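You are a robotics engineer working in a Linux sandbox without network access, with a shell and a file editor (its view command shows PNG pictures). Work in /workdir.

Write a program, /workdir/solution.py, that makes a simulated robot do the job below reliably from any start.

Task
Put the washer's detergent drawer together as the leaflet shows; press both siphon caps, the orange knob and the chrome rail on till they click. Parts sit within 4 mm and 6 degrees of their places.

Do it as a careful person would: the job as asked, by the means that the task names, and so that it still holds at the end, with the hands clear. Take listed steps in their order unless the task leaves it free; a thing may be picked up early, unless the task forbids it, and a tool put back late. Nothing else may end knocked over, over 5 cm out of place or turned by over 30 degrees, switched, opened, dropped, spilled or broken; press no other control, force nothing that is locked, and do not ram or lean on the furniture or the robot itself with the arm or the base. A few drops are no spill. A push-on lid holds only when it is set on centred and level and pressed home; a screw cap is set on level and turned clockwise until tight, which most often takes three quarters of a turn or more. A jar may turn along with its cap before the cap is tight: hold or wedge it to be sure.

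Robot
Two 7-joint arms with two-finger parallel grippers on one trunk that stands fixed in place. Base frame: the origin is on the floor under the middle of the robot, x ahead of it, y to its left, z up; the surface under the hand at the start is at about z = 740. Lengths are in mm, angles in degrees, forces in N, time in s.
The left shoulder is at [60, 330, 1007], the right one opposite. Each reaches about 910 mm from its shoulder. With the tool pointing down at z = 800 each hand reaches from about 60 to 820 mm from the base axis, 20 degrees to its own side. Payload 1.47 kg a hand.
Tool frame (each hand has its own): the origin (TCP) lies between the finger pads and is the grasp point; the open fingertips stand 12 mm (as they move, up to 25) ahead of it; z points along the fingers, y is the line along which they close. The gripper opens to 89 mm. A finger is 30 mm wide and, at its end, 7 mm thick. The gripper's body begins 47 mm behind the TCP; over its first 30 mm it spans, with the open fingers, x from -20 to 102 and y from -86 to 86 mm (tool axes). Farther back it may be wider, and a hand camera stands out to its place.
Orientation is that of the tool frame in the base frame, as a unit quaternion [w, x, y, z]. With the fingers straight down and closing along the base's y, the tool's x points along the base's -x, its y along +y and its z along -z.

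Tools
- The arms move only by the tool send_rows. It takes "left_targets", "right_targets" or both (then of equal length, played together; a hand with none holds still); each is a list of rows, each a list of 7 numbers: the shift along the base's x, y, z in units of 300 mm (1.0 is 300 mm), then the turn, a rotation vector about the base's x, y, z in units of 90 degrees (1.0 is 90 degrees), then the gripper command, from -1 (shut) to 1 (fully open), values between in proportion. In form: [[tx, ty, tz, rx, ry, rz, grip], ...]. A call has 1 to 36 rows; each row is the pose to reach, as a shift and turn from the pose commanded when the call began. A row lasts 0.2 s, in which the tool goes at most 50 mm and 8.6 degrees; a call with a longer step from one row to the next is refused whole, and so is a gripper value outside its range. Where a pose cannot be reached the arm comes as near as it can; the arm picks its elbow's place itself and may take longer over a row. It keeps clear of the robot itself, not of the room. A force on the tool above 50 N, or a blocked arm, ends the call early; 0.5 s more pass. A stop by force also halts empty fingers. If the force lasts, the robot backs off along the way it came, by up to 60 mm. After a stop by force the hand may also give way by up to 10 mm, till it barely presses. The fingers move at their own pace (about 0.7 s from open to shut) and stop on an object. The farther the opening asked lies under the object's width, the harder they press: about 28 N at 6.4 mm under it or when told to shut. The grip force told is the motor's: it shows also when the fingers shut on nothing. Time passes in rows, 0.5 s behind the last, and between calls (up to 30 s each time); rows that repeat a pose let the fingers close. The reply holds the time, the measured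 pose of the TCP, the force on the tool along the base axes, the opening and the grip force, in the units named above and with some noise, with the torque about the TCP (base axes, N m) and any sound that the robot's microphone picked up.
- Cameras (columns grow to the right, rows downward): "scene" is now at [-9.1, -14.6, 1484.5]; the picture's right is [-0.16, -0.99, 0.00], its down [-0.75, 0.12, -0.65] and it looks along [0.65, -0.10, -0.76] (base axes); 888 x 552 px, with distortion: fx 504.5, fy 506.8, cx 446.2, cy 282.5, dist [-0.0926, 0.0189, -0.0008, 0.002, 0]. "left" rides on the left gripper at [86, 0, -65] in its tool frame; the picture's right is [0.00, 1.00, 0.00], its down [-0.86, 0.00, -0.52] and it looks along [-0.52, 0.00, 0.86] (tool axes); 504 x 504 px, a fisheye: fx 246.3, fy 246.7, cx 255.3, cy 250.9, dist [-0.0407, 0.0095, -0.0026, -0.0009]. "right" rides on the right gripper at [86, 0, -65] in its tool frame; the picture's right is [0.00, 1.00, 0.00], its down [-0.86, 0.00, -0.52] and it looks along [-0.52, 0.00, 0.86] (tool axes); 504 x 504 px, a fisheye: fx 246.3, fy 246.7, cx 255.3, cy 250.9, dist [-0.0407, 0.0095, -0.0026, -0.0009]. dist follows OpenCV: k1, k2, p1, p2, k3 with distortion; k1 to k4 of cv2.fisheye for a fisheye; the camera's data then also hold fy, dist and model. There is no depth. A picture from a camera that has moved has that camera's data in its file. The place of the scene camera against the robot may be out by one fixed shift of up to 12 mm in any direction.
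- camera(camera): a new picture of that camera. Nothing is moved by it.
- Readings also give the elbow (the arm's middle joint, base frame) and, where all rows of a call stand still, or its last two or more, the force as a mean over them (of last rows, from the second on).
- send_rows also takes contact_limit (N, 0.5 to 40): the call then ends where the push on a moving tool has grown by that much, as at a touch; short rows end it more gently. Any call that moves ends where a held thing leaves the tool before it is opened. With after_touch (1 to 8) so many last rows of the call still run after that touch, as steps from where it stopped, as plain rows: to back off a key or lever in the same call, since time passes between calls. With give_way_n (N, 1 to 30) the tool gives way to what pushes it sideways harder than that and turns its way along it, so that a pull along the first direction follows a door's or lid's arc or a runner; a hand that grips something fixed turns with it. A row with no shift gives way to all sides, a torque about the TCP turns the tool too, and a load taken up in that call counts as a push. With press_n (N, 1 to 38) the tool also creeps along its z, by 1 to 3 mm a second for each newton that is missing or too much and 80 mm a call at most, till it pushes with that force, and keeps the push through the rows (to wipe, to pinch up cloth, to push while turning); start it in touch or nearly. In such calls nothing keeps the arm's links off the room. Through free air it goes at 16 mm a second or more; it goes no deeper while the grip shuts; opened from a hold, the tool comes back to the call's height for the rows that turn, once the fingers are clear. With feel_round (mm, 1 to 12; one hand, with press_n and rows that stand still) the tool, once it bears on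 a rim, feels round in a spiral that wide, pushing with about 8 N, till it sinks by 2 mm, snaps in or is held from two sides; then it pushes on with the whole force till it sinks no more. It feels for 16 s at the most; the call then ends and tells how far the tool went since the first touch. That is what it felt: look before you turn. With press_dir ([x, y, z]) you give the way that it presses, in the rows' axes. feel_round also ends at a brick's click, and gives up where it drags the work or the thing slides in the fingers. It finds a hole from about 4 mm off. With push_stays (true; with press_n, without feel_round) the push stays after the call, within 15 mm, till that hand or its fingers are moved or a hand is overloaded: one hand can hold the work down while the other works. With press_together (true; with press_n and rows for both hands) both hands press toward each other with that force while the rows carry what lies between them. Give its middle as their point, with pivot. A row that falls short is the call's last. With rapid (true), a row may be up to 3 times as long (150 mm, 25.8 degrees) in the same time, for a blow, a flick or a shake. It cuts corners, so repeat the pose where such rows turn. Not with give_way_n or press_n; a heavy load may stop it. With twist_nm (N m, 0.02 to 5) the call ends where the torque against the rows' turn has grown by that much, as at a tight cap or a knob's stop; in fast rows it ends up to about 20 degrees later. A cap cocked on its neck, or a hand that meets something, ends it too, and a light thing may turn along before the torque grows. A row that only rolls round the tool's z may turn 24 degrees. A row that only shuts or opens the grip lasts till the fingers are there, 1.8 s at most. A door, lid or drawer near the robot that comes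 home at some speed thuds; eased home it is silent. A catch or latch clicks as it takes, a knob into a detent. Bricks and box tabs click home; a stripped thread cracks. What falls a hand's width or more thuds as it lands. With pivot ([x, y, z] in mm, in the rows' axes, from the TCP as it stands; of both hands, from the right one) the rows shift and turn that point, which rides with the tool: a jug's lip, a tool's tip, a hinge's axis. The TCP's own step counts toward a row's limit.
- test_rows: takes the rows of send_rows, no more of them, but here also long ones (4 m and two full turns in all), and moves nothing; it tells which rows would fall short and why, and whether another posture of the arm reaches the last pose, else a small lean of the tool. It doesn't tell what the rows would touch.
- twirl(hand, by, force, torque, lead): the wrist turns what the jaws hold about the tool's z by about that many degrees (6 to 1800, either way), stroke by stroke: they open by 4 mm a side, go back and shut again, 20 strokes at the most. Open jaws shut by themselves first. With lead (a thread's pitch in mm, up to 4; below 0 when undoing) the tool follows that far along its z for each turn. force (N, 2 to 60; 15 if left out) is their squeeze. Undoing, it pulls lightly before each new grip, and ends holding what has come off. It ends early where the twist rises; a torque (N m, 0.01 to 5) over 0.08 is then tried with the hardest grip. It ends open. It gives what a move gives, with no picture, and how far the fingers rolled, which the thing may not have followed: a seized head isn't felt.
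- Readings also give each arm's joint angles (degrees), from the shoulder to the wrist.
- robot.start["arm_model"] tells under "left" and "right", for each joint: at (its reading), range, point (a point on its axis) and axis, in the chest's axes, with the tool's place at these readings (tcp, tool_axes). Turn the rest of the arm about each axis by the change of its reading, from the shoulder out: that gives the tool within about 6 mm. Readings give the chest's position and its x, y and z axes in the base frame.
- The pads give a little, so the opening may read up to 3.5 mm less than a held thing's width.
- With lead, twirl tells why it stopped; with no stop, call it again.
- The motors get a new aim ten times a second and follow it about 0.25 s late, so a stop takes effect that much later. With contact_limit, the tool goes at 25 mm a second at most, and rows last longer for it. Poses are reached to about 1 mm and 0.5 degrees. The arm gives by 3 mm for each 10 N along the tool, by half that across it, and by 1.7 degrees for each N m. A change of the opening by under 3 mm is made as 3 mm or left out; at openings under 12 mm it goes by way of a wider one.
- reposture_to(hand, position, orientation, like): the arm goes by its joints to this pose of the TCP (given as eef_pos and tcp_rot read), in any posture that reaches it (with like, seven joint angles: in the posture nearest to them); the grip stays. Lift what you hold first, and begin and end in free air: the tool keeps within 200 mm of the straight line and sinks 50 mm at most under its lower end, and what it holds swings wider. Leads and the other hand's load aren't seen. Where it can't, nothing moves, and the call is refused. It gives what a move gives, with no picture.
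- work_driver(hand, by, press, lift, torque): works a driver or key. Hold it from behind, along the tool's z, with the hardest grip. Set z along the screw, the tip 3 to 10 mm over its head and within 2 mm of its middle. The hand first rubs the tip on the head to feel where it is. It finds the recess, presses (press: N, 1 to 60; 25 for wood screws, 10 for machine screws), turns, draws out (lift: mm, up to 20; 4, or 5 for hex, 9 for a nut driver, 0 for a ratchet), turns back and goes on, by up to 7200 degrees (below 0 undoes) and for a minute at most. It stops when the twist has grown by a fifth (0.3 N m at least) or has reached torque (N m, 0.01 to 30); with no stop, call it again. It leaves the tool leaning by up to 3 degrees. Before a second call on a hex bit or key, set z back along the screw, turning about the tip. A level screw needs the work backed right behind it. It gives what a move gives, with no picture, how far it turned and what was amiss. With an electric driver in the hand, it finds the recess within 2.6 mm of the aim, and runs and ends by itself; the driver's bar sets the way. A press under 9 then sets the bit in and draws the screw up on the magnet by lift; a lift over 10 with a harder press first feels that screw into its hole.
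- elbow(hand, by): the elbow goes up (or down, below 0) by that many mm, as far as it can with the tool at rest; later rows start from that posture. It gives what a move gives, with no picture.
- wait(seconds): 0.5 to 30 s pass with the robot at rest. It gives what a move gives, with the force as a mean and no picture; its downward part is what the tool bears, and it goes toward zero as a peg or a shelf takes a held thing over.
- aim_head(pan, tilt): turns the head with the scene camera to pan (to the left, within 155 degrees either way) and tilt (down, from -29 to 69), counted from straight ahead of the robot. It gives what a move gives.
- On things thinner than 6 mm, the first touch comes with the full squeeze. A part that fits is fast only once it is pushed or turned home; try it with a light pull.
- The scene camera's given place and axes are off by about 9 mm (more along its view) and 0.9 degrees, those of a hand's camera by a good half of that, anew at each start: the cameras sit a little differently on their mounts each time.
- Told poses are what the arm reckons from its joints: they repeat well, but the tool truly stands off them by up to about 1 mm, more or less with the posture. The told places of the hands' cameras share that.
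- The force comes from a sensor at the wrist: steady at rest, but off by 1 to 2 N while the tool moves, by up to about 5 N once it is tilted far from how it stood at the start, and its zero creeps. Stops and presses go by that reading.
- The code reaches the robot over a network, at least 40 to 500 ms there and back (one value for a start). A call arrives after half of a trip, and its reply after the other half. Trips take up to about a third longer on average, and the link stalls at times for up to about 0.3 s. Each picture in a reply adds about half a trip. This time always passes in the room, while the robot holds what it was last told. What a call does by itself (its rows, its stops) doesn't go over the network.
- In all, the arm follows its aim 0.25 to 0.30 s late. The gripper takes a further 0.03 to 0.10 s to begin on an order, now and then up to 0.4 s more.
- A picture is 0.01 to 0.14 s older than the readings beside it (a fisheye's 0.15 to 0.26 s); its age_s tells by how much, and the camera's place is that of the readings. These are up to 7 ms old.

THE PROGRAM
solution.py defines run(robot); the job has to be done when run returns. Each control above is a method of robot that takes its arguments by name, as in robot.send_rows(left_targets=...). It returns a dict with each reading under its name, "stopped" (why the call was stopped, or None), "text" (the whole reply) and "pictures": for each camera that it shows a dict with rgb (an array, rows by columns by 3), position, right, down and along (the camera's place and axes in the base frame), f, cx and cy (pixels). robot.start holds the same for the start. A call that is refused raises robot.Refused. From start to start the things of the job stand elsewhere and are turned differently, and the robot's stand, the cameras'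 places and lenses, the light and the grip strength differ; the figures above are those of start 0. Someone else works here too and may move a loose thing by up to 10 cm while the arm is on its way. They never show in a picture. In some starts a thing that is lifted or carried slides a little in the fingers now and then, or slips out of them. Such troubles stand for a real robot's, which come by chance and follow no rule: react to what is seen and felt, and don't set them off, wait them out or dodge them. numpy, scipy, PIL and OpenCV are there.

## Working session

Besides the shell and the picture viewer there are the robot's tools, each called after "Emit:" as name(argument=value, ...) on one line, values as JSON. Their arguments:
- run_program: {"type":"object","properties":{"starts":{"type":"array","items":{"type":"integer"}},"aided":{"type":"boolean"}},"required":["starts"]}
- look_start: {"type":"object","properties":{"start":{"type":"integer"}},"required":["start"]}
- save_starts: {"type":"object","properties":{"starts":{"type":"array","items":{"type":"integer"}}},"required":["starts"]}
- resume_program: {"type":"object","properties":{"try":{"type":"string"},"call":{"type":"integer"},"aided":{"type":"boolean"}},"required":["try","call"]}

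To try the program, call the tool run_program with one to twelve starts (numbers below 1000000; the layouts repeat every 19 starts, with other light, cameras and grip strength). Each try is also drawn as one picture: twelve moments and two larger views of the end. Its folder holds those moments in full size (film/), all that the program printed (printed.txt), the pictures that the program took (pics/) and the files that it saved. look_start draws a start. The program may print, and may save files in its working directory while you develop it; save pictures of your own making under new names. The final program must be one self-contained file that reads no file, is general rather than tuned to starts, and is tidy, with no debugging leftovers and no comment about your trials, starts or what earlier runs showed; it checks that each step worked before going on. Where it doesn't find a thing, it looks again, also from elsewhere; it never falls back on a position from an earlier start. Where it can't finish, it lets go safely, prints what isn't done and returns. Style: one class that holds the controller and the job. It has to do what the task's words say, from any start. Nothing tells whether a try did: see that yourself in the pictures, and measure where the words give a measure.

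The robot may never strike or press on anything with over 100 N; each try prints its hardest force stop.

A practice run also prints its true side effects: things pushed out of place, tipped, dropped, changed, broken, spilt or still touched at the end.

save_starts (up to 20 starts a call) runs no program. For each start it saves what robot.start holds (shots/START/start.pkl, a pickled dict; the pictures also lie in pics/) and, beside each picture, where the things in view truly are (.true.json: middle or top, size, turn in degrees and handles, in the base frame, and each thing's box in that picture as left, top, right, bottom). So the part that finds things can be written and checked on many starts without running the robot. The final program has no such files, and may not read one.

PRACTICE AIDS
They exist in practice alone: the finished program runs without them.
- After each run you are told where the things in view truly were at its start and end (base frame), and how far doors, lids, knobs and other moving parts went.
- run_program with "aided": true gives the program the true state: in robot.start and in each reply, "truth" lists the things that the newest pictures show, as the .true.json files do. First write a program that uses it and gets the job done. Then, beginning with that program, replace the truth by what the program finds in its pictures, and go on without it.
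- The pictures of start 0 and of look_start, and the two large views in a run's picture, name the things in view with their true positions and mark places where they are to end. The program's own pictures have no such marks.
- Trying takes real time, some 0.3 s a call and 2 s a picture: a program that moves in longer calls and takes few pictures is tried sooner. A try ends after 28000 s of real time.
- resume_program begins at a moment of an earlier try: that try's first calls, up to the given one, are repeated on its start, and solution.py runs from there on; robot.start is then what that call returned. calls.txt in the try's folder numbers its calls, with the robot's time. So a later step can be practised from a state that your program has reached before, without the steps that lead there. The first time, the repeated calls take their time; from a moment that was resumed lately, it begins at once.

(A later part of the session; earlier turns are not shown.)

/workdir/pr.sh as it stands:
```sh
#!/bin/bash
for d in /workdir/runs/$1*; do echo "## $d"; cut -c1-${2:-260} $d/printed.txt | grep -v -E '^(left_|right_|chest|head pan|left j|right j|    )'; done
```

Emit:
run_program(starts=[1,5,12])

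```text
start 1: the program ran to its end; ended at 179 s after 85 calls; force stops 0; side effects: none; picture: runs/011_start1/film.png
truly, at the start (base frame, mm): detergent drawer shell middle [604.0, -41.0, 769.0], turned -75.0 degrees; liquid gate middle [662.0, 162.0, 775.0], turned -86.0 degrees; drawer divider middle [655.0, 281.0, 775.0], turned -86.0 degrees; prewash insert middle [557.0, -243.0, 773.0], turned -85.0 degrees; softener cover middle [568.0, -378.0, 756.0], turned 5.0 degrees; drawer front panel middle [696.0, -302.0, 782.0], turned -85.0 degrees; blue siphon cap middle [501.0, 221.0, 757.0], turned 78.0 degrees; pink siphon cap middle [563.0, 137.0, 757.0], turned 114.0 degrees; release knob middle [544.0, 285.0, 752.0], turned -86.0 degrees; chrome grip rail middle [633.0, -307.0, 751.0], turned -85.0 degrees; drawer insert tray middle [598.0, 218.0, 749.0], turned -86.0 degrees; drawer front tray middle [618.0, -308.0, 749.0], turned -85.0 degrees
truly, at the end (base frame, mm): detergent drawer shell middle [360.0, -8.0, 769.0], turned 0.0 degrees; prewash insert middle [557.0, -243.0, 773.0], turned -85.0 degrees; softener cover middle [568.0, -378.0, 756.0], turned 5.0 degrees; drawer front panel middle [361.0, -163.0, 751.0], turned 6.0 degrees; blue siphon cap middle [501.0, 221.0, 757.0], turned 78.0 degrees; pink siphon cap middle [563.0, 137.0, 757.0], turned 114.0 degrees; release knob middle [544.0, 285.0, 752.0], turned -86.0 degrees; chrome grip rail middle [361.0, -138.0, 769.0], turned 3.0 degrees; drawer front tray middle [618.0, -308.0, 749.0], turned -85.0 degrees; drawer insert tray middle [598.0, 218.0, 749.0], turned -86.0 degrees
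8  -85.4]
took panel 4 [ 692.4 -302.7  824.1  -85.4    0.     0. ] 13.5 13.6
lifted [-0.2, -0.3, -1.1]
measure panel 0.9 0.75 [-1.  -0.4 59.2] [0.7 0.6 0.1]
measure panel 0.86 0.79 [ 0.1  0.8 53.4] [-0.1  0.2  0. ]
down panel True [   1.  -113.9   51.7] [0.3, 0.0, 0.3] 
   [57 send_rows t=124.1] heard: thud [9.1, -16.7, 27.8, 144.1, 48.0, 42.8, 92.8] [3.9, -16.1, 31.9, 143.9, 9.7, 50.1, 28.3]
== before rail: call 57 t=124.1 real=154
  locate rail 0.73 [ 632.7 -306.4  751.6   95.6]
  locate rail 0.83 [ 632.2 -307.4  751.6   94.7]
took rail 14 [ 632.2 -307.4  771.7  -85.3    0.     0. ] 22 22.1
lifted [0.2, -0.2, -0.3]
measure rail 0.86 0.88 [-1.  -0.9 18.4] [ 0.6 -0.4  0.2]
measure rail 0.86 0.85 [ 0.   0.2 14.4] [ 0.5 -0.   0.2]
down rail False [   0.  -115.    64.7] [0.1, -0.2, -0.1] 
touch False 68.31164620620837
pressed [  2.7   2.3 -38.3] time: 177.0
left_eef_pos: [358.2, 22.0, 959.7]
left_tcp_rot: [0.174, 0.686, 0.684, -0.176]
left_force: [-0.3, 0.2, -0.4]
left_mean force: [-0.63, 0.11, -0.34]
left_moment: [-0.02, -0.02, 0.05]
left_finger_gap: 88.8
left_gripper_force: 0.1
left_joint angles: [7.9, -19.9, 27.4, 141.8, 45.7, 48.0, 95.8]
left_elbow: [2.3, 314.1, 1297.9]
right_eef_pos: [361.9, -111.7, 795.0]
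right_tcp_rot: [0.004, 1.0, 0.004, 0.006]
right_force: [-8.2, -2.8, 35.1]
right_mean force: [-3.69, -1.51, 15.48]
right_moment: [-0.44, 0.04, -0.06]
right_finger_gap: 0.0
right_gripper_force: 20.8
right_joint angles: [5.5, 1.0, 30.4, 149.1, -2.5, 29.7, 37.6]
right_elbow: [108.1, -299.2, 1299.0]
right joints allow a turn about the tool's z of: [130.0, -250.0]
chest position: [-0.6, 0.2, 1007.1]
chest axes: [[1.0, 0.0, 0.0006], [0.0, 1.0, -0.0001], [-0.0006, 0.0001, 1.0]]
head pan, tilt: [0.1, 51.9]
Traceback (most recent call last):
  File "solution.py", line 7, in run
    for n in ('panel','rail'): j.fit_part(n)
                               ~~~~~~~~~~^^^
  File "/workdir/dev/hook.py", line 38, in fit_part
    s.now=name; s.save('before '+name); return super().fit_part(name)
                                               ~~~~~~~~~~~~~~~~^^^^^^
  File "/workdir/main.py", line 988, in fit_part
    self.press(name, hand)
    ~~~~~~~~~~^^^^^^^^^^^^
  File "/workdir/main.py", line 973, in press
    self.move(hand, shifted(first, Z * 10), pace=10)
    ~~~~~~~~~^^^^^^^^^^^^^^^^^^^^^^^^^^^^^^^^^^^^^^^
  File "/workdir/main.py", line 611, in move
    raise Setback(f"the {hand} hand does not reach that far")
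main.Setback: the right hand does not reach that far

start 5: the program ran to its end; ended at 118 s after 47 calls; force stops 0; side effects: dose front is still touched; picture: runs/011_start5/film.png
truly, at the start (base frame, mm): detergent drawer shell middle [686.0, -68.0, 769.0], turned -91.0 degrees; liquid gate middle [779.0, 124.0, 775.0], turned -80.0 degrees; drawer divider middle [758.0, 242.0, 775.0], turned -80.0 degrees; prewash insert middle [663.0, -269.0, 773.0], turned -95.0 degrees; softener cover middle [651.0, -403.0, 756.0], turned -5.0 degrees; drawer front panel middle [790.0, -350.0, 782.0], turned -95.0 degrees; blue siphon cap middle [644.0, 111.0, 756.0], turned -22.0 degrees; pink siphon cap middle [629.0, 178.0, 757.0], turned -122.0 degrees; release knob middle [648.0, 233.0, 752.0], turned -80.0 degrees; chrome grip rail middle [726.0, -344.0, 751.0], turned -95.0 degrees; drawer front tray middle [711.0, -343.0, 749.0], turned -95.0 degrees
truly, at the end (base frame, mm): detergent drawer shell middle [440.0, -8.0, 769.0], turned -1.0 degrees; liquid gate middle [779.0, 124.0, 775.0], turned -80.0 degrees; drawer divider middle [758.0, 242.0, 775.0], turned -80.0 degrees; prewash insert middle [664.0, -269.0, 773.0], turned -95.0 degrees; softener cover middle [653.0, -403.0, 756.0], turned -5.0 degrees; drawer front panel middle [762.0, -328.0, 871.0], turned -86.0 degrees; blue siphon cap middle [644.0, 111.0, 756.0], turned -22.0 degrees; pink siphon cap middle [629.0, 178.0, 757.0], turned -122.0 degrees; release knob middle [648.0, 233.0, 752.0], turned -80.0 degrees; chrome grip rail middle [728.0, -344.0, 751.0], turned -95.0 degrees; drawer front tray middle [713.0, -343.0, 749.0], turned -95.0 degrees; detergent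 drawer leaflet middle [983.0, -209.0, 873.0], turned -95.0 degrees; drawer insert tray middle [710.0, 172.0, 749.0], turned -80.0 degrees
left 0.5831446710422963 [709.46 201.72 740.03]
right 0.7043274122078205 [ 739.68 -332.93  740.  ]
right [np.float64(0.94), np.float64(0.96), np.float64(0.99), np.float64(0.97)] 0.9777929620772121 [ 1.34  0.08 -1.76  0.24  0.6  -0.05 -3.48 -1.86  2.16 -0.14  0.46  0.33] [440.31   0.93 741.64]
left [np.float64(0.96), np.float64(0.95), np.float64(0.97), np.float64(0.98)] 0.97001647446458 [ 3.59 -3.01 -1.71 -0.03 -0.37 -0.32 -1.86 -3.11 -0.13  0.08 -0.36  0.12] [438.4   -0.56 740.43]
== before panel: call 35 t=90.2 real=101
  locate panel 0.84 [ 790.5 -349.3  782.3  -95.1]
  locate panel 0.81 [ 790.7 -349.3  782.7  -95.1]
  locate panel 0.76 [ 791.1 -349.1  782.9  -95.3]
took panel 34 [ 786.1 -350.6  824.2  -94.9    3.    12. ] 13.5 13.7
lifted [0.3, -0.1, -0.9]
   [47 send_rows t=118.0] right hand out of reach, approached as far as the arm can: row 3 (row 3: joint 4 at its end (1 is at the shoulder); short by 33.0 mm and 7.0 degrees) [7.6, -22.3, -13.7, 132.7, -5.2, 69.4, -3.3] [-2.9, 81.0, 22.4, -4.1, -10.1, 101.5, 84.6]
Traceback (most recent call last):
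  File "solution.py", line 7, in run
    for n in ('panel','rail'): j.fit_part(n)
                               ~~~~~~~~~~^^^
  File "/workdir/dev/hook.py", line 38, in fit_part
    s.now=name; s.save('before '+name); return super().fit_part(name)
                                               ~~~~~~~~~~~~~~~~^^^^^^
  File "/workdir/main.py", line 986, in fit_part
    self.put_in(hand)
    ~~~~~~~~~~~^^^^^^
  File "/workdir/main.py", line 949, in put_in
    self.travel(hand, self.over_seat(hand, part.entry + 4))
    ~~~~~~~~~~~^^^^^^^^^^^^^^^^^^^^^^^^^^^^^^^^^^^^^^^^^^^^
  File "/workdir/main.py", line 641, in travel
    self.move(hand, end, gap)
    ~~~~~~~~~^^^^^^^^^^^^^^^^
  File "/workdir/main.py", line 611, in move
    raise Setback(f"the {hand} hand does not reach that far")
main.Setback: the right hand does not reach that far

start 12: the program ran to its end; ended at 211 s after 99 calls; force stops 0; side effects: none; picture: runs/011_start12/film.png
truly, at the start (base frame, mm): detergent drawer shell middle [667.0, -39.0, 769.0], turned -68.0 degrees; liquid gate middle [772.0, 173.0, 775.0], turned -90.0 degrees; drawer divider middle [773.0, 293.0, 775.0], turned -90.0 degrees; prewash insert middle [655.0, -243.0, 773.0], turned -86.0 degrees; softener cover middle [664.0, -378.0, 756.0], turned 4.0 degrees; drawer front panel middle [793.0, -304.0, 782.0], turned -86.0 degrees; blue siphon cap middle [705.0, 153.0, 757.0], turned -100.0 degrees; pink siphon cap middle [627.0, 217.0, 757.0], turned -178.0 degrees; release knob middle [663.0, 303.0, 752.0], turned -90.0 degrees; chrome grip rail middle [729.0, -308.0, 751.0], turned -86.0 degrees; drawer front tray middle [714.0, -309.0, 749.0], turned -86.0 degrees; drawer insert tray middle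 [712.0, 233.0, 749.0], turned -90.0 degrees
truly, at the end (base frame, mm): detergent drawer shell middle [440.0, -5.0, 769.0], turned 0.0 degrees; liquid gate middle [772.0, 173.0, 775.0], turned -90.0 degrees; drawer divider middle [773.0, 293.0, 775.0], turned -90.0 degrees; prewash insert middle [658.0, -243.0, 773.0], turned -86.0 degrees; softener cover middle [667.0, -377.0, 756.0], turned 4.0 degrees; drawer front panel middle [434.0, -164.0, 751.0], turned -2.0 degrees; blue siphon cap middle [705.0, 153.0, 757.0], turned -100.0 degrees; pink siphon cap middle [627.0, 217.0, 757.0], turned -178.0 degrees; release knob middle [663.0, 303.0, 752.0], turned -90.0 degrees; chrome grip rail middle [432.0, -146.0, 769.0], turned -7.0 degrees; drawer front tray middle [718.0, -309.0, 749.0], turned -86.0 degrees; drawer insert tray middle [712.0, 233.0, 749.0], turned -90.0 degrees
left 0.7260351673284174 [712.42 258.06 739.99]
right 0.6743889757479857 [ 736.3  -299.66  740.  ]
right [np.float64(0.87), np.float64(0.94), np.float64(0.97), np.float64(0.95)] 0.9487704918032787 [ 1.05  7.56 -5.25  0.08  0.28  0.02 -2.3   3.16  8.83 -0.06  0.31  0.14] [437.48   0.48 741.24]
left [np.float64(0.95), np.float64(0.95), np.float64(0.97), np.float64(0.98)] 0.9685167153521584 [ 0.73  2.17  9.69  0.34  0.17 -0.59 -0.39  5.06 -7.18 -0.22 -0.09  0.6 ] [437.83   0.86 740.29]
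== before panel: call 35 t=86.9 real=93
  locate panel 0.78 [ 793.  -303.2  782.4  -86.1]
  locate panel 0.74 [ 792.6 -303.3  782.8  -86.2]
took panel 39 [ 786.9 -303.7  824.1  -86.2    6.     0. ] 13.5 13.9
lifted [0.0, -0.3, -1.2]
measure panel 0.66 0.81 [ 1.8  4.6 60.9] [ 3.7 -0.1 -0.4]
measure panel 0.67 0.81 [ 0.1  0.6 53.2] [1.2 0.  0. ]
measure panel 0.65 0.79 [ 0.2  0.7 53.4] [ 0.7  0.2 -0.1]
down panel True [   0.5 -113.8   51.4] [0.0, -0.5, 0.0] 
== before rail: call 60 t=130.2 real=159
  locate rail 0.8 [ 732.3 -306.3  751.2   94.7]
  locate rail 0.85 [ 731.3 -304.9  751.    93.6]
took rail 23 [ 731.3 -304.9  774.1  -86.4    0.     0. ] 22 21.9
lifted [0.2, 0.0, -0.5]
measure rail 0.81 0.82 [ 1.6 -0.1 18.9] [-0.2 -0.5  0.3]
measure rail 0.74 0.89 [ 0.9  0.5 15.1] [2.  0.3 0. ]
measure rail 0.78 0.83 [-0.2 -0.3 16. ] [-0.7 -0.3  0.1]
down rail False [  -0.6 -114.7   64.9] [0.2, -0.5, -0.5] 
touch False 68.91381914581427
pressed [  3.9   0.8 -62.4] time: 187.7
left_eef_pos: [435.5, 22.5, 960.2]
left_tcp_rot: [0.176, 0.685, 0.684, -0.18]
left_force: [0.4, 0.0, -0.2]
left_mean force: [0.27, -0.06, -0.16]
left_moment: [-0.02, 0.03, -0.02]
left_finger_gap: 88.7
left_gripper_force: 0.0
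left_joint angles: [16.3, -5.4, 14.0, 129.9, 37.6, 46.4, 96.0]
left_elbow: [78.9, 311.0, 1302.9]
right_eef_pos: [440.1, -112.5, 771.1]
right_tcp_rot: [-0.004, 1.0, 0.0, 0.006]
right_force: [-1.9, -4.7, 18.7]
right_mean force: [0.15, -1.06, 3.01]
right_moment: [0.1, 0.06, 0.0]
right_finger_gap: 0.0
right_gripper_force: 20.8
right_joint angles: [20.3, 14.6, 9.0, 136.3, -4.6, 28.6, 33.1]
right_elbow: [174.1, -279.0, 1277.1]
right joints allow a turn about the tool's z of: [190.0, -250.0]
chest position: [-0.2, -0.1, 1007.1]
chest axes: [[1.0, 0.0, 0.0003], [0.0, 1.0, 0.0], [-0.0003, 0.0, 1.0]]
head pan, tilt: [0.0, 51.9]
touch 39.11381914581432
```

```bash
cd /workdir; ./pr.sh '01[1-3]'
```

```text
## /workdir/runs/011_start1
left 0.6935536106249227 [594.31 233.66 740.07]
right 0.6736169990381947 [ 619.53 -310.17  740.11]
right [np.float64(0.9), np.float64(0.95), np.float64(0.86), np.float64(0.93)] 0.9205320600272852 [ 0.95  1.17  0.68  0.46  0.05 -0.29 -0.9  -0.94 -0.11 -0.41 -0.    0.29] [359.2    0.18 740.27]
left [np.float64(0.96), np.float64(0.95), np.float64(0.99), np.float64(0.98)] 0.9753856252051198 [ 2.99 -1.98  2.69  0.28 -0.46 -0.68 -0.13 -1.58 -4.01 -0.18 -0.6   0.34] [358.91   0.43 740.69]
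== before panel: call 35 t=85.4 real=97
  locate panel 0.8 [ 697.5 -301.7  782.5  -85.2]
  locate panel 0.74 [ 696.4 -302.4  782.8  -85.4]
took panel 4 [ 692.4 -302.7  824.1  -85.4    0.     0. ] 13.5 13.6
lifted [-0.2, -0.3, -1.1]
measure panel 0.9 0.75 [-1.  -0.4 59.2] [0.7 0.6 0.1]
measure panel 0.86 0.79 [ 0.1  0.8 53.4] [-0.1  0.2  0. ]
down panel True [   1.  -113.9   51.7] [0.3, 0.0, 0.3] 
   [57 send_rows t=124.1] heard: thud [9.1, -16.7, 27.8, 144.1, 48.0, 42.8, 92.8] [3.9, -16.1, 31.9, 143.9, 9.7, 50.1, 28.3]
== before rail: call 57 t=124.1 real=154
  locate rail 0.73 [ 632.7 -306.4  751.6   95.6]
  locate rail 0.83 [ 632.2 -307.4  751.6   94.7]
took rail 14 [ 632.2 -307.4  771.7  -85.3    0.     0. ] 22 22.1
lifted [0.2, -0.2, -0.3]
measure rail 0.86 0.88 [-1.  -0.9 18.4] [ 0.6 -0.4  0.2]
measure rail 0.86 0.85 [ 0.   0.2 14.4] [ 0.5 -0.   0.2]
down rail False [   0.  -115.    64.7] [0.1, -0.2, -0.1] 
touch False 68.31164620620837
pressed [  2.7   2.3 -38.3] time: 177.0
Traceback (most recent call last):
  File "solution.py", line 7, in run
  File "/workdir/dev/hook.py", line 38, in fit_part
  File "/workdir/main.py", line 988, in fit_part
  File "/workdir/main.py", line 973, in press
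  File "/workdir/main.py", line 611, in move
main.Setback: the right hand does not reach that far
## /workdir/runs/011_start12
left 0.7260351673284174 [712.42 258.06 739.99]
right 0.6743889757479857 [ 736.3  -299.66  740.  ]
right [np.float64(0.87), np.float64(0.94), np.float64(0.97), np.float64(0.95)] 0.9487704918032787 [ 1.05  7.56 -5.25  0.08  0.28  0.02 -2.3   3.16  8.83 -0.06  0.31  0.14] [437.48   0.48 741.24]
left [np.float64(0.95), np.float64(0.95), np.float64(0.97), np.float64(0.98)] 0.9685167153521584 [ 0.73  2.17  9.69  0.34  0.17 -0.59 -0.39  5.06 -7.18 -0.22 -0.09  0.6 ] [437.83   0.86 740.29]
== before panel: call 35 t=86.9 real=93
  locate panel 0.78 [ 793.  -303.2  782.4  -86.1]
  locate panel 0.74 [ 792.6 -303.3  782.8  -86.2]
took panel 39 [ 786.9 -303.7  824.1  -86.2    6.     0. ] 13.5 13.9
lifted [0.0, -0.3, -1.2]
measure panel 0.66 0.81 [ 1.8  4.6 60.9] [ 3.7 -0.1 -0.4]
measure panel 0.67 0.81 [ 0.1  0.6 53.2] [1.2 0.  0. ]
measure panel 0.65 0.79 [ 0.2  0.7 53.4] [ 0.7  0.2 -0.1]
down panel True [   0.5 -113.8   51.4] [0.0, -0.5, 0.0] 
== before rail: call 60 t=130.2 real=159
  locate rail 0.8 [ 732.3 -306.3  751.2   94.7]
  locate rail 0.85 [ 731.3 -304.9  751.    93.6]
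took rail 23 [ 731.3 -304.9  774.1  -86.4    0.     0. ] 22 21.9
lifted [0.2, 0.0, -0.5]
measure rail 0.81 0.82 [ 1.6 -0.1 18.9] [-0.2 -0.5  0.3]
measure rail 0.74 0.89 [ 0.9  0.5 15.1] [2.  0.3 0. ]
measure rail 0.78 0.83 [-0.2 -0.3 16. ] [-0.7 -0.3  0.1]
down rail False [  -0.6 -114.7   64.9] [0.2, -0.5, -0.5] 
touch False 68.91381914581427
pressed [  3.9   0.8 -62.4] time: 187.7
touch 39.11381914581432
## /workdir/runs/011_start5
left 0.5831446710422963 [709.46 201.72 740.03]
right 0.7043274122078205 [ 739.68 -332.93  740.  ]
right [np.float64(0.94), np.float64(0.96), np.float64(0.99), np.float64(0.97)] 0.9777929620772121 [ 1.34  0.08 -1.76  0.24  0.6  -0.05 -3.48 -1.86  2.16 -0.14  0.46  0.33] [440.31   0.93 741.64]
left [np.float64(0.96), np.float64(0.95), np.float64(0.97), np.float64(0.98)] 0.97001647446458 [ 3.59 -3.01 -1.71 -0.03 -0.37 -0.32 -1.86 -3.11 -0.13  0.08 -0.36  0.12] [438.4   -0.56 740.43]
== before panel: call 35 t=90.2 real=101
  locate panel 0.84 [ 790.5 -349.3  782.3  -95.1]
  locate panel 0.81 [ 790.7 -349.3  782.7  -95.1]
  locate panel 0.76 [ 791.1 -349.1  782.9  -95.3]
took panel 34 [ 786.1 -350.6  824.2  -94.9    3.    12. ] 13.5 13.7
lifted [0.3, -0.1, -0.9]
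   [47 send_rows t=118.0] right hand out of reach, approached as far as the arm can: row 3 (row 3: joint 4 at its end (1 is at the shoulder); short by 33.0 mm and 7.0 degrees) [7.6, -22.3, -13.7, 132.7, -5.2, 69.4, -3.3] [-2.9, 81.0, 22.4, -4.1, -10.1, 101.5, 
Traceback (most recent call last):
  File "solution.py", line 7, in run
  File "/workdir/dev/hook.py", line 38, in fit_part
  File "/workdir/main.py", line 986, in fit_part
  File "/workdir/main.py", line 949, in put_in
  File "/workdir/main.py", line 641, in travel
  File "/workdir/main.py", line 611, in move
main.Setback: the right hand does not reach that far
```

```bash
cd /workdir && cat build.sh pr.sh && wc -l src/*.py dev/*.py && cat solution.py
```

```text
#!/bin/bash
cd /workdir; cat src/[0-9]*.py > main.py; python3 -c "import ast;ast.parse(open('main.py').read())"
#!/bin/bash
for d in /workdir/runs/$1*; do echo "## $d"; cut -c1-${2:-260} $d/printed.txt | grep -v -E '^(left_|right_|chest|head pan|left j|right j|    )'; done
  164 src/1_geom.py
  286 src/2_vision.py
  107 src/3_hand.py
  439 src/4_job.py
   54 dev/ba.py
   76 dev/base.py
   30 dev/dims.py
   39 dev/dv.py
   34 dev/geo.py
   48 dev/hook.py
   22 dev/kin.py
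   39 dev/kin2.py
   19 dev/mont.py
   26 dev/orth.py
 1383 total
import sys; sys.path.insert(0,'/workdir/dev')
from hook import *
def run(robot):
    j=start(robot)
    try:
        j.prepare()
        for n in ('panel','rail'): j.fit_part(n)
        j.travel('right',looking_at(moved(j.at['shell'],(0,-110,60)),200,-90,-29),gap=OPEN); j.picture('right')
        j.park('left')
        j.travel('right',looking_at(moved(j.at['shell'],(0,-110,60)),200,0,-20),gap=OPEN); j.picture('right')
    except Exception: traceback.print_exc(file=sys.stdout)
    finish()
```

```bash
cd /workdir && cat src/1_geom.py src/2_vision.py
```

```text
"""Assembles the washer's detergent drawer in the order of its leaflet.

The drawer shell is first set down where both hands reach it. Each part is then found by fitting
a model of its outline to the pictures, picked up, measured against the shell by both hand cameras,
lowered into its place by touch, pressed home where it snaps on, and checked.

Lengths are in mm, angles in degrees, poses are 4 x 4 matrices. A part's own frame has its origin
in the middle of its underside, with the axes of the shell: x right, y to the back, z up.
"""
from collections import namedtuple
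from functools import cache
from itertools import product

import cv2
import numpy as np
from scipy.spatial import ConvexHull
from scipy.spatial.transform import Rotation

# ---------------------------------------------------------------- poses

X, Y, Z = np.eye(3)


def frame(position=(0, 0, 0), axes=np.eye(3)):
    pose = np.eye(4)
    pose[:3, :3], pose[:3, 3] = axes, position
    return pose


def spin(vector):
    return Rotation.from_rotvec(np.asarray(vector, float), degrees=True).as_matrix()


def spin_vector(axes):
    return Rotation.from_matrix(axes[:3, :3]).as_rotvec(degrees=True)


def level(x, y, z, yaw=0.0):
    return frame((x, y, z), spin(Z * yaw))


def shifted(pose, shift):
    return frame(pose[:3, 3] + shift, pose[:3, :3])


def moved(pose, points):
    return np.asarray(points, float) @ pose[:3, :3].T + pose[:3, 3]


def nudged(pose, step, centre):
    """The pose shifted by step[:3] and turned by step[3:6] about centre, all in base axes."""
    turn = spin(step[3:6])
    return frame(turn @ (pose[:3, 3] - centre) + centre + step[:3], turn @ pose[:3, :3])


def unit(vector):
    return vector / (np.linalg.norm(vector, axis=-1, keepdims=True) + 1e-12)


def wrap(angle):
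    return (angle + 180) % 360 - 180


def bearing(vector):
    return np.degrees(np.arctan2(vector[1], vector[0]))


def angle_between(a, b):
    return np.degrees(np.arccos(np.clip(unit(a) @ unit(b), -1, 1)))


inverse = np.linalg.inv
length = np.linalg.norm

# ---------------------------------------------------------------- shapes: unions of convex solids

Shape = namedtuple("Shape", "solids planes corners centre points tangents face_a face_b")


def box(xs, ys, zs, bevel=0.0):
    corners = np.array(list(product(xs, ys, zs)), float)
    inward = bevel * np.sign(corners.mean(0) - corners)
    return np.vstack([corners + inward * keep for keep in 1 - np.eye(3)]) if bevel else corners


def lathe(profile, step=12):
    angles = np.radians(np.arange(0, 360, step))
    return np.array([(r * np.cos(a), r * np.sin(a), z) for r, z in profile for a in angles])


def rounded(half_x, half_y, radius, profile):
    ring = lathe([(radius - inset, z) for inset, z in profile], step=30)
    return np.vstack([np.abs(ring) * [sx, sy, 1] + [sx * (half_x - radius), sy * (half_y - radius), 0]
                      for sx, sy in product((1, -1), (1, -1))])


def planes_of(solid):
    return np.unique(ConvexHull(solid).equations.round(5), axis=0)


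def planes_at(pose, planes):
    to_own = inverse(pose)
    return [faces @ to_own for faces in planes]


def clearance(points, planes):
    """For each point, about how far it lies outside the nearest solid."""
    return np.min([(points @ faces[:, :3].T + faces[:, 3]).max(1) for faces in planes], axis=0)


def shape(*solids, spacing=2.0):
    """Samples the outer edges of the solids, with the normals of the two faces at each."""
    planes = [planes_of(solid) for solid in solids]
    samples = []
    for solid in solids:
        hull = ConvexHull(solid)
        for i, neighbours in enumerate(hull.neighbors):
            for k, j in enumerate(neighbours):
                a, b = hull.equations[[i, j], :3]
                if j > i and a @ b < 0.9999:
                    start, end = solid[np.delete(hull.simplices[i], k)]
                    count = max(1, round(length(end - start) / spacing))
                    samples += [(start + (end - start) * (n + 0.5) / count, unit(end - start), a, b)
                                for n in range(count)]
    points, tangents, a, b = np.array(samples).transpose(1, 0, 2)
    outer = (clearance(points + 0.4 * a - 0.2 * b, planes) > 0) & (clearance(points + 0.4 * b - 0.2 * a, planes) > 0)
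    corners = np.vstack(solids)
    centre = (corners.min(0) + corners.max(0)) / 2
    return Shape(solids, planes, corners, centre, points[outer], tangents[outer], a[outer], b[outer])


def slide_plate(half):
    return shape(box((-half, half), (-1.75, 1.75), (0, 45)), box((-12.8, 12.8), (-5.9, 5.9), (45, 61.2), 1))


CAP = shape(lathe([(9.4, 0), (9.4, 29)]), lathe([(9.4, 29), (13.4, 35), (13.4, 52.5), (12, 54)]))
TRAY_PARTS = shape(box((-125, 125), (-120, 120), (0, 4)),
                   *[box((-125, 125), (side * 115, side * 120), (0, 10.5)) for side in (1, -1)],
                   *[box((side * 120, side * 125), (-120, 120), (0, 10.5)) for side in (1, -1)])
TRAY = shape(box((-124.5, 124.5), (-119.5, 119.5), (0, 10.5)), spacing=6)._replace(
    solids=TRAY_PARTS.solids, planes=TRAY_PARTS.planes)
SHAPES = {
    "shell": shape(
        box((-80, 80), (-100, -97.5), (0, 50)), box((-80, 80), (97.5, 100), (0, 50)),
        *[box((x - 1.25, x + 1.25), (-97.5, 97.5), (0, 50)) for x in (-78.75, -20.25, 26.75, 78.75)],
        box((-19, 25.5), (-8.5, -6), (0, 50)), box((28, 77.5), (-32.5, -30), (0, 30)),
        box((-77.5, -21.5), (56, 97.5), (47.5, 50)), box((-75, 75), (-118, -100), (0, 2.5)),
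        box((-58, -42), (-106, -100), (2.5, 44)), box((42, 58), (-106, -100), (2.5, 44)), spacing=3),
    "left tray": TRAY,
    "right tray": TRAY,
    "blue cap": CAP,
    "pink cap": CAP,
    "gate": slide_plate(26.6),
    "divider": slide_plate(23.7),
    "insert": shape(rounded(23.1, 30, 5, [(1.2, 0), (0, 5), (0, 58)])),
    "cover": shape(box((-21, 21), (-43, 43), (0, 9)), box((-24.3, 24.3), (-46, 46), (9, 11.4)),
                   box((-7, 7), (-15, 15), (11.4, 25), 1)),
    "knob": shape(lathe([(12, 0), (12, 13.8), (10, 16)])),
    "panel": shape(box((-94.7, 94.7), (-6.3, 6.3), (0, 68.5)), box((-39, 39), (-3, 3), (68.5, 75.7)),
                   box((-62, -38), (6.3, 14.5), (0, 46)), box((38, 62), (6.3, 14.5), (0, 46)), spacing=3),
    "rail": shape(box((-54.2, 54.2), (-10.4, 10.4), (0, 13.8))),
}


# ---------------------------------------------------------------- pictures

View = namedtuple("View", "rgb pose lens fisheye grey blockers")
Match = namedtuple("Match", "points pixels across weights sides")
Fit = namedtuple("Fit", "pose score matches")

# Colours as log chroma (red against blue, green against both), counted from grey.
OPPONENTS = unit(np.array([[1, 0, -1], [-1, 2, -1]]))
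WOOD = np.array([0.31, 0.04])
COLOURS = {"blue cap": (-0.63, 0.05), "pink cap": (0.24, -0.36), "gate": (-0.64, 0.39), "divider": (0.94, 0.38),
           "insert": (-0.02, 0.45), "cover": (-0.69, 0.07), "knob": (0.90, 0.12)}


def project(view, points):
    local = (np.asarray(points, float) - view.pose[:3, 3]) @ view.pose[:3, :3]
    fx, fy, cx, cy, *k = view.lens
    x, y, z = np.moveaxis(local, -1, 0)
    if view.fisheye:
        radius = np.hypot(x, y) + 1e-9
        t = np.arctan2(radius, z)
        scale = t * np.polyval([*k[3::-1], 1], t * t) / radius
        u, v = x * scale, y * scale
    else:
        x, y = x / np.maximum(z, 1), y / np.maximum(z, 1)
        r2 = x * x + y * y
        scale = np.polyval([k[4], k[1], k[0], 1], r2)
        u = x * scale + 2 * k[2] * x * y + k[3] * (r2 + 2 * x * x)
        v = y * scale + 2 * k[3] * x * y + k[2] * (r2 + 2 * y * y)
    return np.stack([fx * u + cx, fy * v + cy], -1)


def on_height(view, pixel, height):
    """Where the pixel's ray meets the level plane of that height; None if it points away."""
    fx, fy, cx, cy, *k = view.lens
    matrix = np.array([[fx, 0, cx], [0, fy, cy], [0, 0, 1]])
    undistort = cv2.fisheye.undistortPoints if view.fisheye else cv2.undistortPoints
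    ray = view.pose[:3, :3] @ np.append(undistort(np.array([[pixel]], float), matrix, np.array(k)), 1)
    return view.pose[:3, 3] + ray * (height - view.pose[2, 3]) / ray[2] if unit(ray)[2] < -0.1 else None


def in_picture(view, pixels):
    size = np.array(view.rgb.shape[1::-1])
    inside = ((pixels > 6) & (pixels < size - 6)).all(-1)
    return inside & (length(pixels - view.lens[2:4], axis=-1) < 250) if view.fisheye else inside


def sample(image, pixels):
    pixels = np.clip(pixels, -9, 9999).astype(np.float32)
    return cv2.remap(image, pixels[..., 0], pixels[..., 1], cv2.INTER_CUBIC, borderMode=cv2.BORDER_REPLICATE)


def chroma(rgb):
    return np.log(np.maximum(rgb, 0) + np.float32(8)) @ OPPONENTS.T


def likeness(rgb, grey, colour):
    """0 to 1: how much the pixels look like that colour."""
    colour = np.asarray(colour)
    tint = chroma(rgb) - grey
    along = tint @ colour / (colour @ colour)
    across = np.abs(tint @ [-colour[1], colour[0]]) / (colour @ colour)
    least, spread = (0.5, 0.13) if angle_between(colour, WOOD) < 30 else (0.25, 0.25)
    return (np.clip((along - least) / 0.25, 0, 1) * np.clip(2 - across / (spread * np.maximum(along, 0.5)), 0, 1)
            * np.clip((rgb.max(-1) - 15) / 15, 0, 1))


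def hidden(eye, points, planes):
    """Which points lie behind one of the solids, seen from the eye."""
    blocked = np.zeros(len(points), bool)
    for faces in planes:
        start = faces[:, :3] @ eye + faces[:, 3] + 0.1
        slope = (points - eye) @ faces[:, :3].T + 1e-9
        cross = -start / slope
        blocked |= np.where(slope < 0, cross, 0).max(1) < np.minimum(np.where(slope > 0, cross, 1).min(1), 1)
    return blocked


def outline_mask(view, solids, size=None, corner=(0, 0)):
    mask = np.zeros(size or view.rgb.shape[:2], np.uint8)
    for solid in solids:
        if (moved(inverse(view.pose), solid)[:, 2] > 1).all():
            pixels = np.clip((project(view, solid) - corner) * 8, -3e4, 3e4).astype(np.int32)
            cv2.fillConvexPoly(mask, cv2.convexHull(pixels), 1, shift=3)
    return mask


def side_of(directions):
    """0 to 3: toward which of the four level sides each direction points most."""
    return np.round(np.arctan2(directions[:, 1], directions[:, 0]) / (np.pi / 2)).astype(int) % 4


def find_edges(name, pose, view, reach, others):
    """Looks up to reach pixels across each visible edge of the model for its edge in the picture.

    Returns the model's points, the pixels found, the directions across, and a weight for each.
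    """
    model = SHAPES[name]
    eye = moved(inverse(pose), view.pose[:3, 3])
    sees_a, sees_b = (((eye - model.points) * face).sum(1) > 0 for face in (model.face_a, model.face_b))
    outward = model.face_a + model.face_b
    if name == "shell":
        use = (model.face_a[:, 2] > 0.9) | (model.face_b[:, 2] > 0.9)
        outward = outward * [1, 1, 0]
    elif name in COLOURS or model is TRAY:
        use = sees_a != sees_b
        ray = unit(model.points[use] - eye)
        aside = unit(outward[use] - ray * (outward[use] * ray).sum(1, keepdims=True))
        use[use] = ~hidden(eye, eye + 3 * (model.points[use] + 1.5 * aside - eye), model.planes)
    else:
        use = sees_a | sees_b
    own = model.points[use]
    points = moved(pose, own)
    pixels = project(view, points)
    seen = in_picture(view, pixels)
    seen &= ~hidden(view.pose[:3, 3], points, planes_at(pose, model.planes) + others + view.blockers)
    if not seen.any():
        return Match(own[:0], pixels[:0], pixels[:0], np.zeros(0), np.zeros(0, int))
    own, pixels = own[seen], pixels[seen]
    across = unit(project(view, moved(pose, own + 0.1 * model.tangents[use][seen])) - pixels) @ [[0, 1], [-1, 0]]
    out = project(view, moved(pose, own + 0.1 * outward[use][seen])) - pixels
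    across *= np.where((across * out).sum(1) < 0, -1, 1)[:, None]
    offsets = np.arange(-reach - 2, reach + 2.1, 0.5)
    line = pixels[:, None] + offsets[:, None] * across[:, None]
    along = across[:, None] @ [[0, 1], [-1, 0]]
    image = view.rgb.astype(np.float32)
    profile = sum(sample(image, line + side * along) for side in (-1, 0, 1)) / 3
    step = profile[:, 3:-5] - profile[:, 5:-3]
    favour = 1.0
    if name in COLOURS:
        hue, behind = unit(np.exp((view.grey + COLOURS[name]) @ OPPONENTS)), unit(profile[:, 8:] + 8)
        strength = 1.5 * (step * unit(hue - behind * (behind @ hue)[..., None])).sum(2)
        like = likeness(profile, view.grey, COLOURS[name])
        favour = np.clip(2 * (np.maximum(like[:, :-8], like[:, 1:-7]) - like[:, 8:]), 0, 1)
    elif name == "shell":
        strength = step[..., 2]
    else:
        strength = -step.mean(2) if model is TRAY else length(step, axis=2) / 3 ** 0.5
    strength = np.maximum(strength, 0)
    offsets = offsets[4:-4]
    peak = np.zeros_like(strength, bool)
    peak[:, 1:-1] = (strength[:, 1:-1] >= strength[:, :-2]) & (strength[:, 1:-1] > strength[:, 2:])
    merit = peak * favour * strength / (strength + 12)
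    best = np.argmax(merit * np.exp(-0.7 * (offsets / reach) ** 2), 1).clip(1, len(offsets) - 2)
    index = np.arange(len(best))
    before, top, after = (strength[index, best + k] for k in (-1, 0, 1))
    found = offsets[best] + np.clip(0.25 * (before - after) / np.minimum(before - 2 * top + after, -1e-3), -0.25, 0.25)
    return Match(own, pixels + found[:, None] * across, across, np.clip(2.5 * merit[index, best] - 0.4, 0, 1),
                 side_of(outward[use][seen]))


def misses(view, pose, match):
    """How far each edge point of the model lies from its match, in pixels (from close by, in 0.7 mm)."""
    points = moved(pose, match.points)
    coarseness = np.minimum(length(points - view.pose[:3, 3], axis=1) / view.lens[0] / 0.7, 1)
    return ((project(view, points) - match.pixels) * match.across).sum(1) * coarseness


def solve(residuals, start, spread, weights, scale):
    """Robust least squares; spread is how far each unknown is expected to lie from zero."""
    x = np.array(start, float)
    for _ in range(4):
        now = residuals(x)
        slopes = np.array([(residuals(x + 0.01 * e) - now) / 0.01 for e in np.eye(len(x))])
        weighted = slopes * weights / (1 + (now / scale) ** 2)
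        x -= np.linalg.solve(weighted @ slopes.T + np.diag(spread ** -2.0), weighted @ now + x / spread ** 2)
    return x


def fit(name, guess, views, spread, others=(), reaches=(8, 5, 3, 2, 2), axes=np.eye(3)):
    """Moves the model onto its edges in the views; spread counts along and about the given axes.

    The score is the share of the visible edges, overall and side by side, found where the model has them.
    """
    centre = moved(guess, SHAPES[name].centre)

    def pose_at(step):
        return nudged(guess, np.r_[axes @ step[:3], axes @ step[3:]], centre)

    def residuals(step):
        pose = pose_at(step)
        return np.concatenate([misses(view, pose, match) for view, match in zip(views, matches)])

    x = np.zeros(6)
    for reach in reaches:
        matches = [find_edges(name, pose_at(x), view, reach, list(others)) for view in views]
        weights = np.concatenate([match.weights for match in matches])
        if len(weights) < 12:
            return Fit(guess, 0.0, matches)
        x = solve(residuals, x, np.array(spread, float), weights, max(0.6, reach / 3))
    found, sides = weights * (np.abs(residuals(x)) < 1), np.concatenate([match.sides for match in matches])
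    shares = np.bincount(sides, found, 4) / (np.bincount(sides, minlength=4) + 1)
    return Fit(pose_at(x), (found.mean() + shares.mean()) / 2, matches)


def from_above(view, centre, half, height, cell):
    """The picture as a map of the plane at that height (rows along x), its valid part, and its points."""
    xs, ys = (c + np.arange(-h, h, cell) for c, h in zip(centre, half))
    points = np.dstack([*np.meshgrid(xs, ys, indexing="ij"), np.full((len(xs), len(ys)), height)])
    pixels = project(view, points)
    return sample(view.rgb.astype(np.float32), pixels), in_picture(view, pixels), points


def outline_guesses(name, rest, view, centre, half, count, known=()):
    """Poses at which the top edges of a thing, resting so, best match the edges outside the known solids."""
    model = SHAPES[name]
    cell = {"shell": 2.5, "panel": 2.0, "rail": 1.5}.get(name, 4.0)
    points, a, b = moved(rest, model.points), model.face_a @ rest[:3, :3].T, model.face_b @ rest[:3, :3].T
    top = (a[:, 2] > 0.9) | (b[:, 2] > 0.9)
    heights, counts = np.unique(points[top, 2].round(), return_counts=True)
    height = heights[counts.argmax()]
    top &= np.abs(points[:, 2] - height) < 1
    if model is TRAY:
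        top &= (points * (a + b))[:, :2].sum(1) > 0
    spots, outward = points[top, :2] @ [1, 1j], unit((a + b)[top, :2]) @ [1, 1j]
    sides = side_of((a + b)[top])
    radius = int(np.abs(spots).max() / cell) + 2
    image, valid, grid = from_above(view, centre, np.add(half, radius * cell), height, cell)
    eye = view.pose[:3, 3]
    covered = hidden(eye, eye + 2 * (grid.reshape(-1, 3) - eye), [*known, *view.blockers]).reshape(valid.shape)
    valid &= cv2.dilate(np.uint8(covered), np.ones((5, 5))) == 0
    image = cv2.GaussianBlur(np.log(np.maximum(image[..., 0 if model is TRAY else 2], 0) + 20), (0, 0), 0.8)
    slope = (cv2.Sobel(image, -1, 0, 1) + 1j * cv2.Sobel(image, -1, 1, 0)) * valid
    slope /= np.abs(slope) + (0.25 if name == "rail" else 0.8)
    if name == "rail":
        slope, power = slope ** 2, 2
    else:
        slope, power = slope if model is TRAY else -slope, 1
    field = np.dstack([slope.real, slope.imag]).astype(np.float32)
    guesses = []
    for yaw in np.arange(0, 360 if name == "shell" else 180, 3.0):
        turn = np.exp(1j * np.radians(yaw))
        cells, sign = spots * turn / cell + radius * (1 + 1j), (outward * turn) ** power
        patterns = np.zeros((4, 2 * radius + 1, 2 * radius + 1, 2), np.float32)
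        for dx, dy in product((0, 1), (0, 1)):
            i, j = cells.real.astype(int) + dx, cells.imag.astype(int) + dy
            share = sign * (1 - np.abs(cells.real - i)) * (1 - np.abs(cells.imag - j)) / np.bincount(sides)[sides]
            np.add.at(patterns, (sides, i, j), np.c_[share.real, share.imag])
        scores = sum(np.sqrt(cv2.matchTemplate(field, pattern, cv2.TM_CCORR).clip(0)) for pattern in patterns)
        for _ in range(2):
            _, score, _, (j, i) = cv2.minMaxLoc(scores)
            guesses.append((score, level(*grid[i + radius, j + radius, :2], 0, yaw) @ rest))
            cv2.circle(scores, (j, i), int(20 / cell), -1e9, -1)
    chosen = []
    for _, pose in sorted(guesses, key=lambda guess: -guess[0]):
        if len(chosen) < count and all(length(pose[:3, 3] - other[:3, 3]) > 12
                                       or length(spin_vector(pose @ inverse(other))) > 15 for other in chosen):
            chosen.append(pose)
    return chosen


def colour_guesses(name, rests, view, floor, known):
    """(overlap, pose) for each patch of the part's colour: the resting pose whose outline covers it best.

    floor(point) gives the height of what a thing there rests on; known are solids to leave out.
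    """
    model = SHAPES[name]
    mask = (likeness(cv2.GaussianBlur(view.rgb, (0, 0), 0.7), view.grey, COLOURS[name]) > 0.5).astype(np.uint8)
    mask = cv2.morphologyEx(mask * (1 - outline_mask(view, known)), cv2.MORPH_CLOSE, np.ones((3, 3)))
    count, labels, stats, middles = cv2.connectedComponentsWithStats(mask)
    guesses = []
    for label in range(1, count):
        x, y, w, h, area = stats[label]
        spot = on_height(view, middles[label], floor(view.pose[:3, 3]) + 15) if area > 25 else None
        if spot is None:
            continue
        cell = length(spot - view.pose[:3, 3]) / view.lens[0]
        if not 0.45 < np.hypot(w, h) * cell / np.ptp(model.corners, axis=0).max() < 2.2:
            continue
        pad = max(w, h) // 2
        patch = np.pad(labels[y:y + h, x:x + w] == label, pad)
        corner = np.array([x - pad, y - pad])
        tried = []
        for rest, yaw in product(rests, range(0, 360, 15)):
            pose, aim = level(0, 0, floor(spot), yaw) @ rest, middles[label]
            for _ in range(2):
                middle = moved(pose, model.centre)
                target = on_height(view, aim, middle[2])
                pose = shifted(pose, (spot if target is None else target) - middle)
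                drawn = outline_mask(view, [moved(pose, solid) for solid in model.solids], patch.shape, corner)
                moments = cv2.moments(drawn)
                aim = aim + middles[label] - corner - np.divide([moments["m10"], moments["m01"]], moments["m00"] + 1e-9)
            tried.append(((drawn & patch).sum() / (drawn | patch).sum(), pose))
        guesses += sorted(tried, key=lambda guess: -guess[0])[:3]
    return sorted(guesses, key=lambda guess: -guess[0])
```

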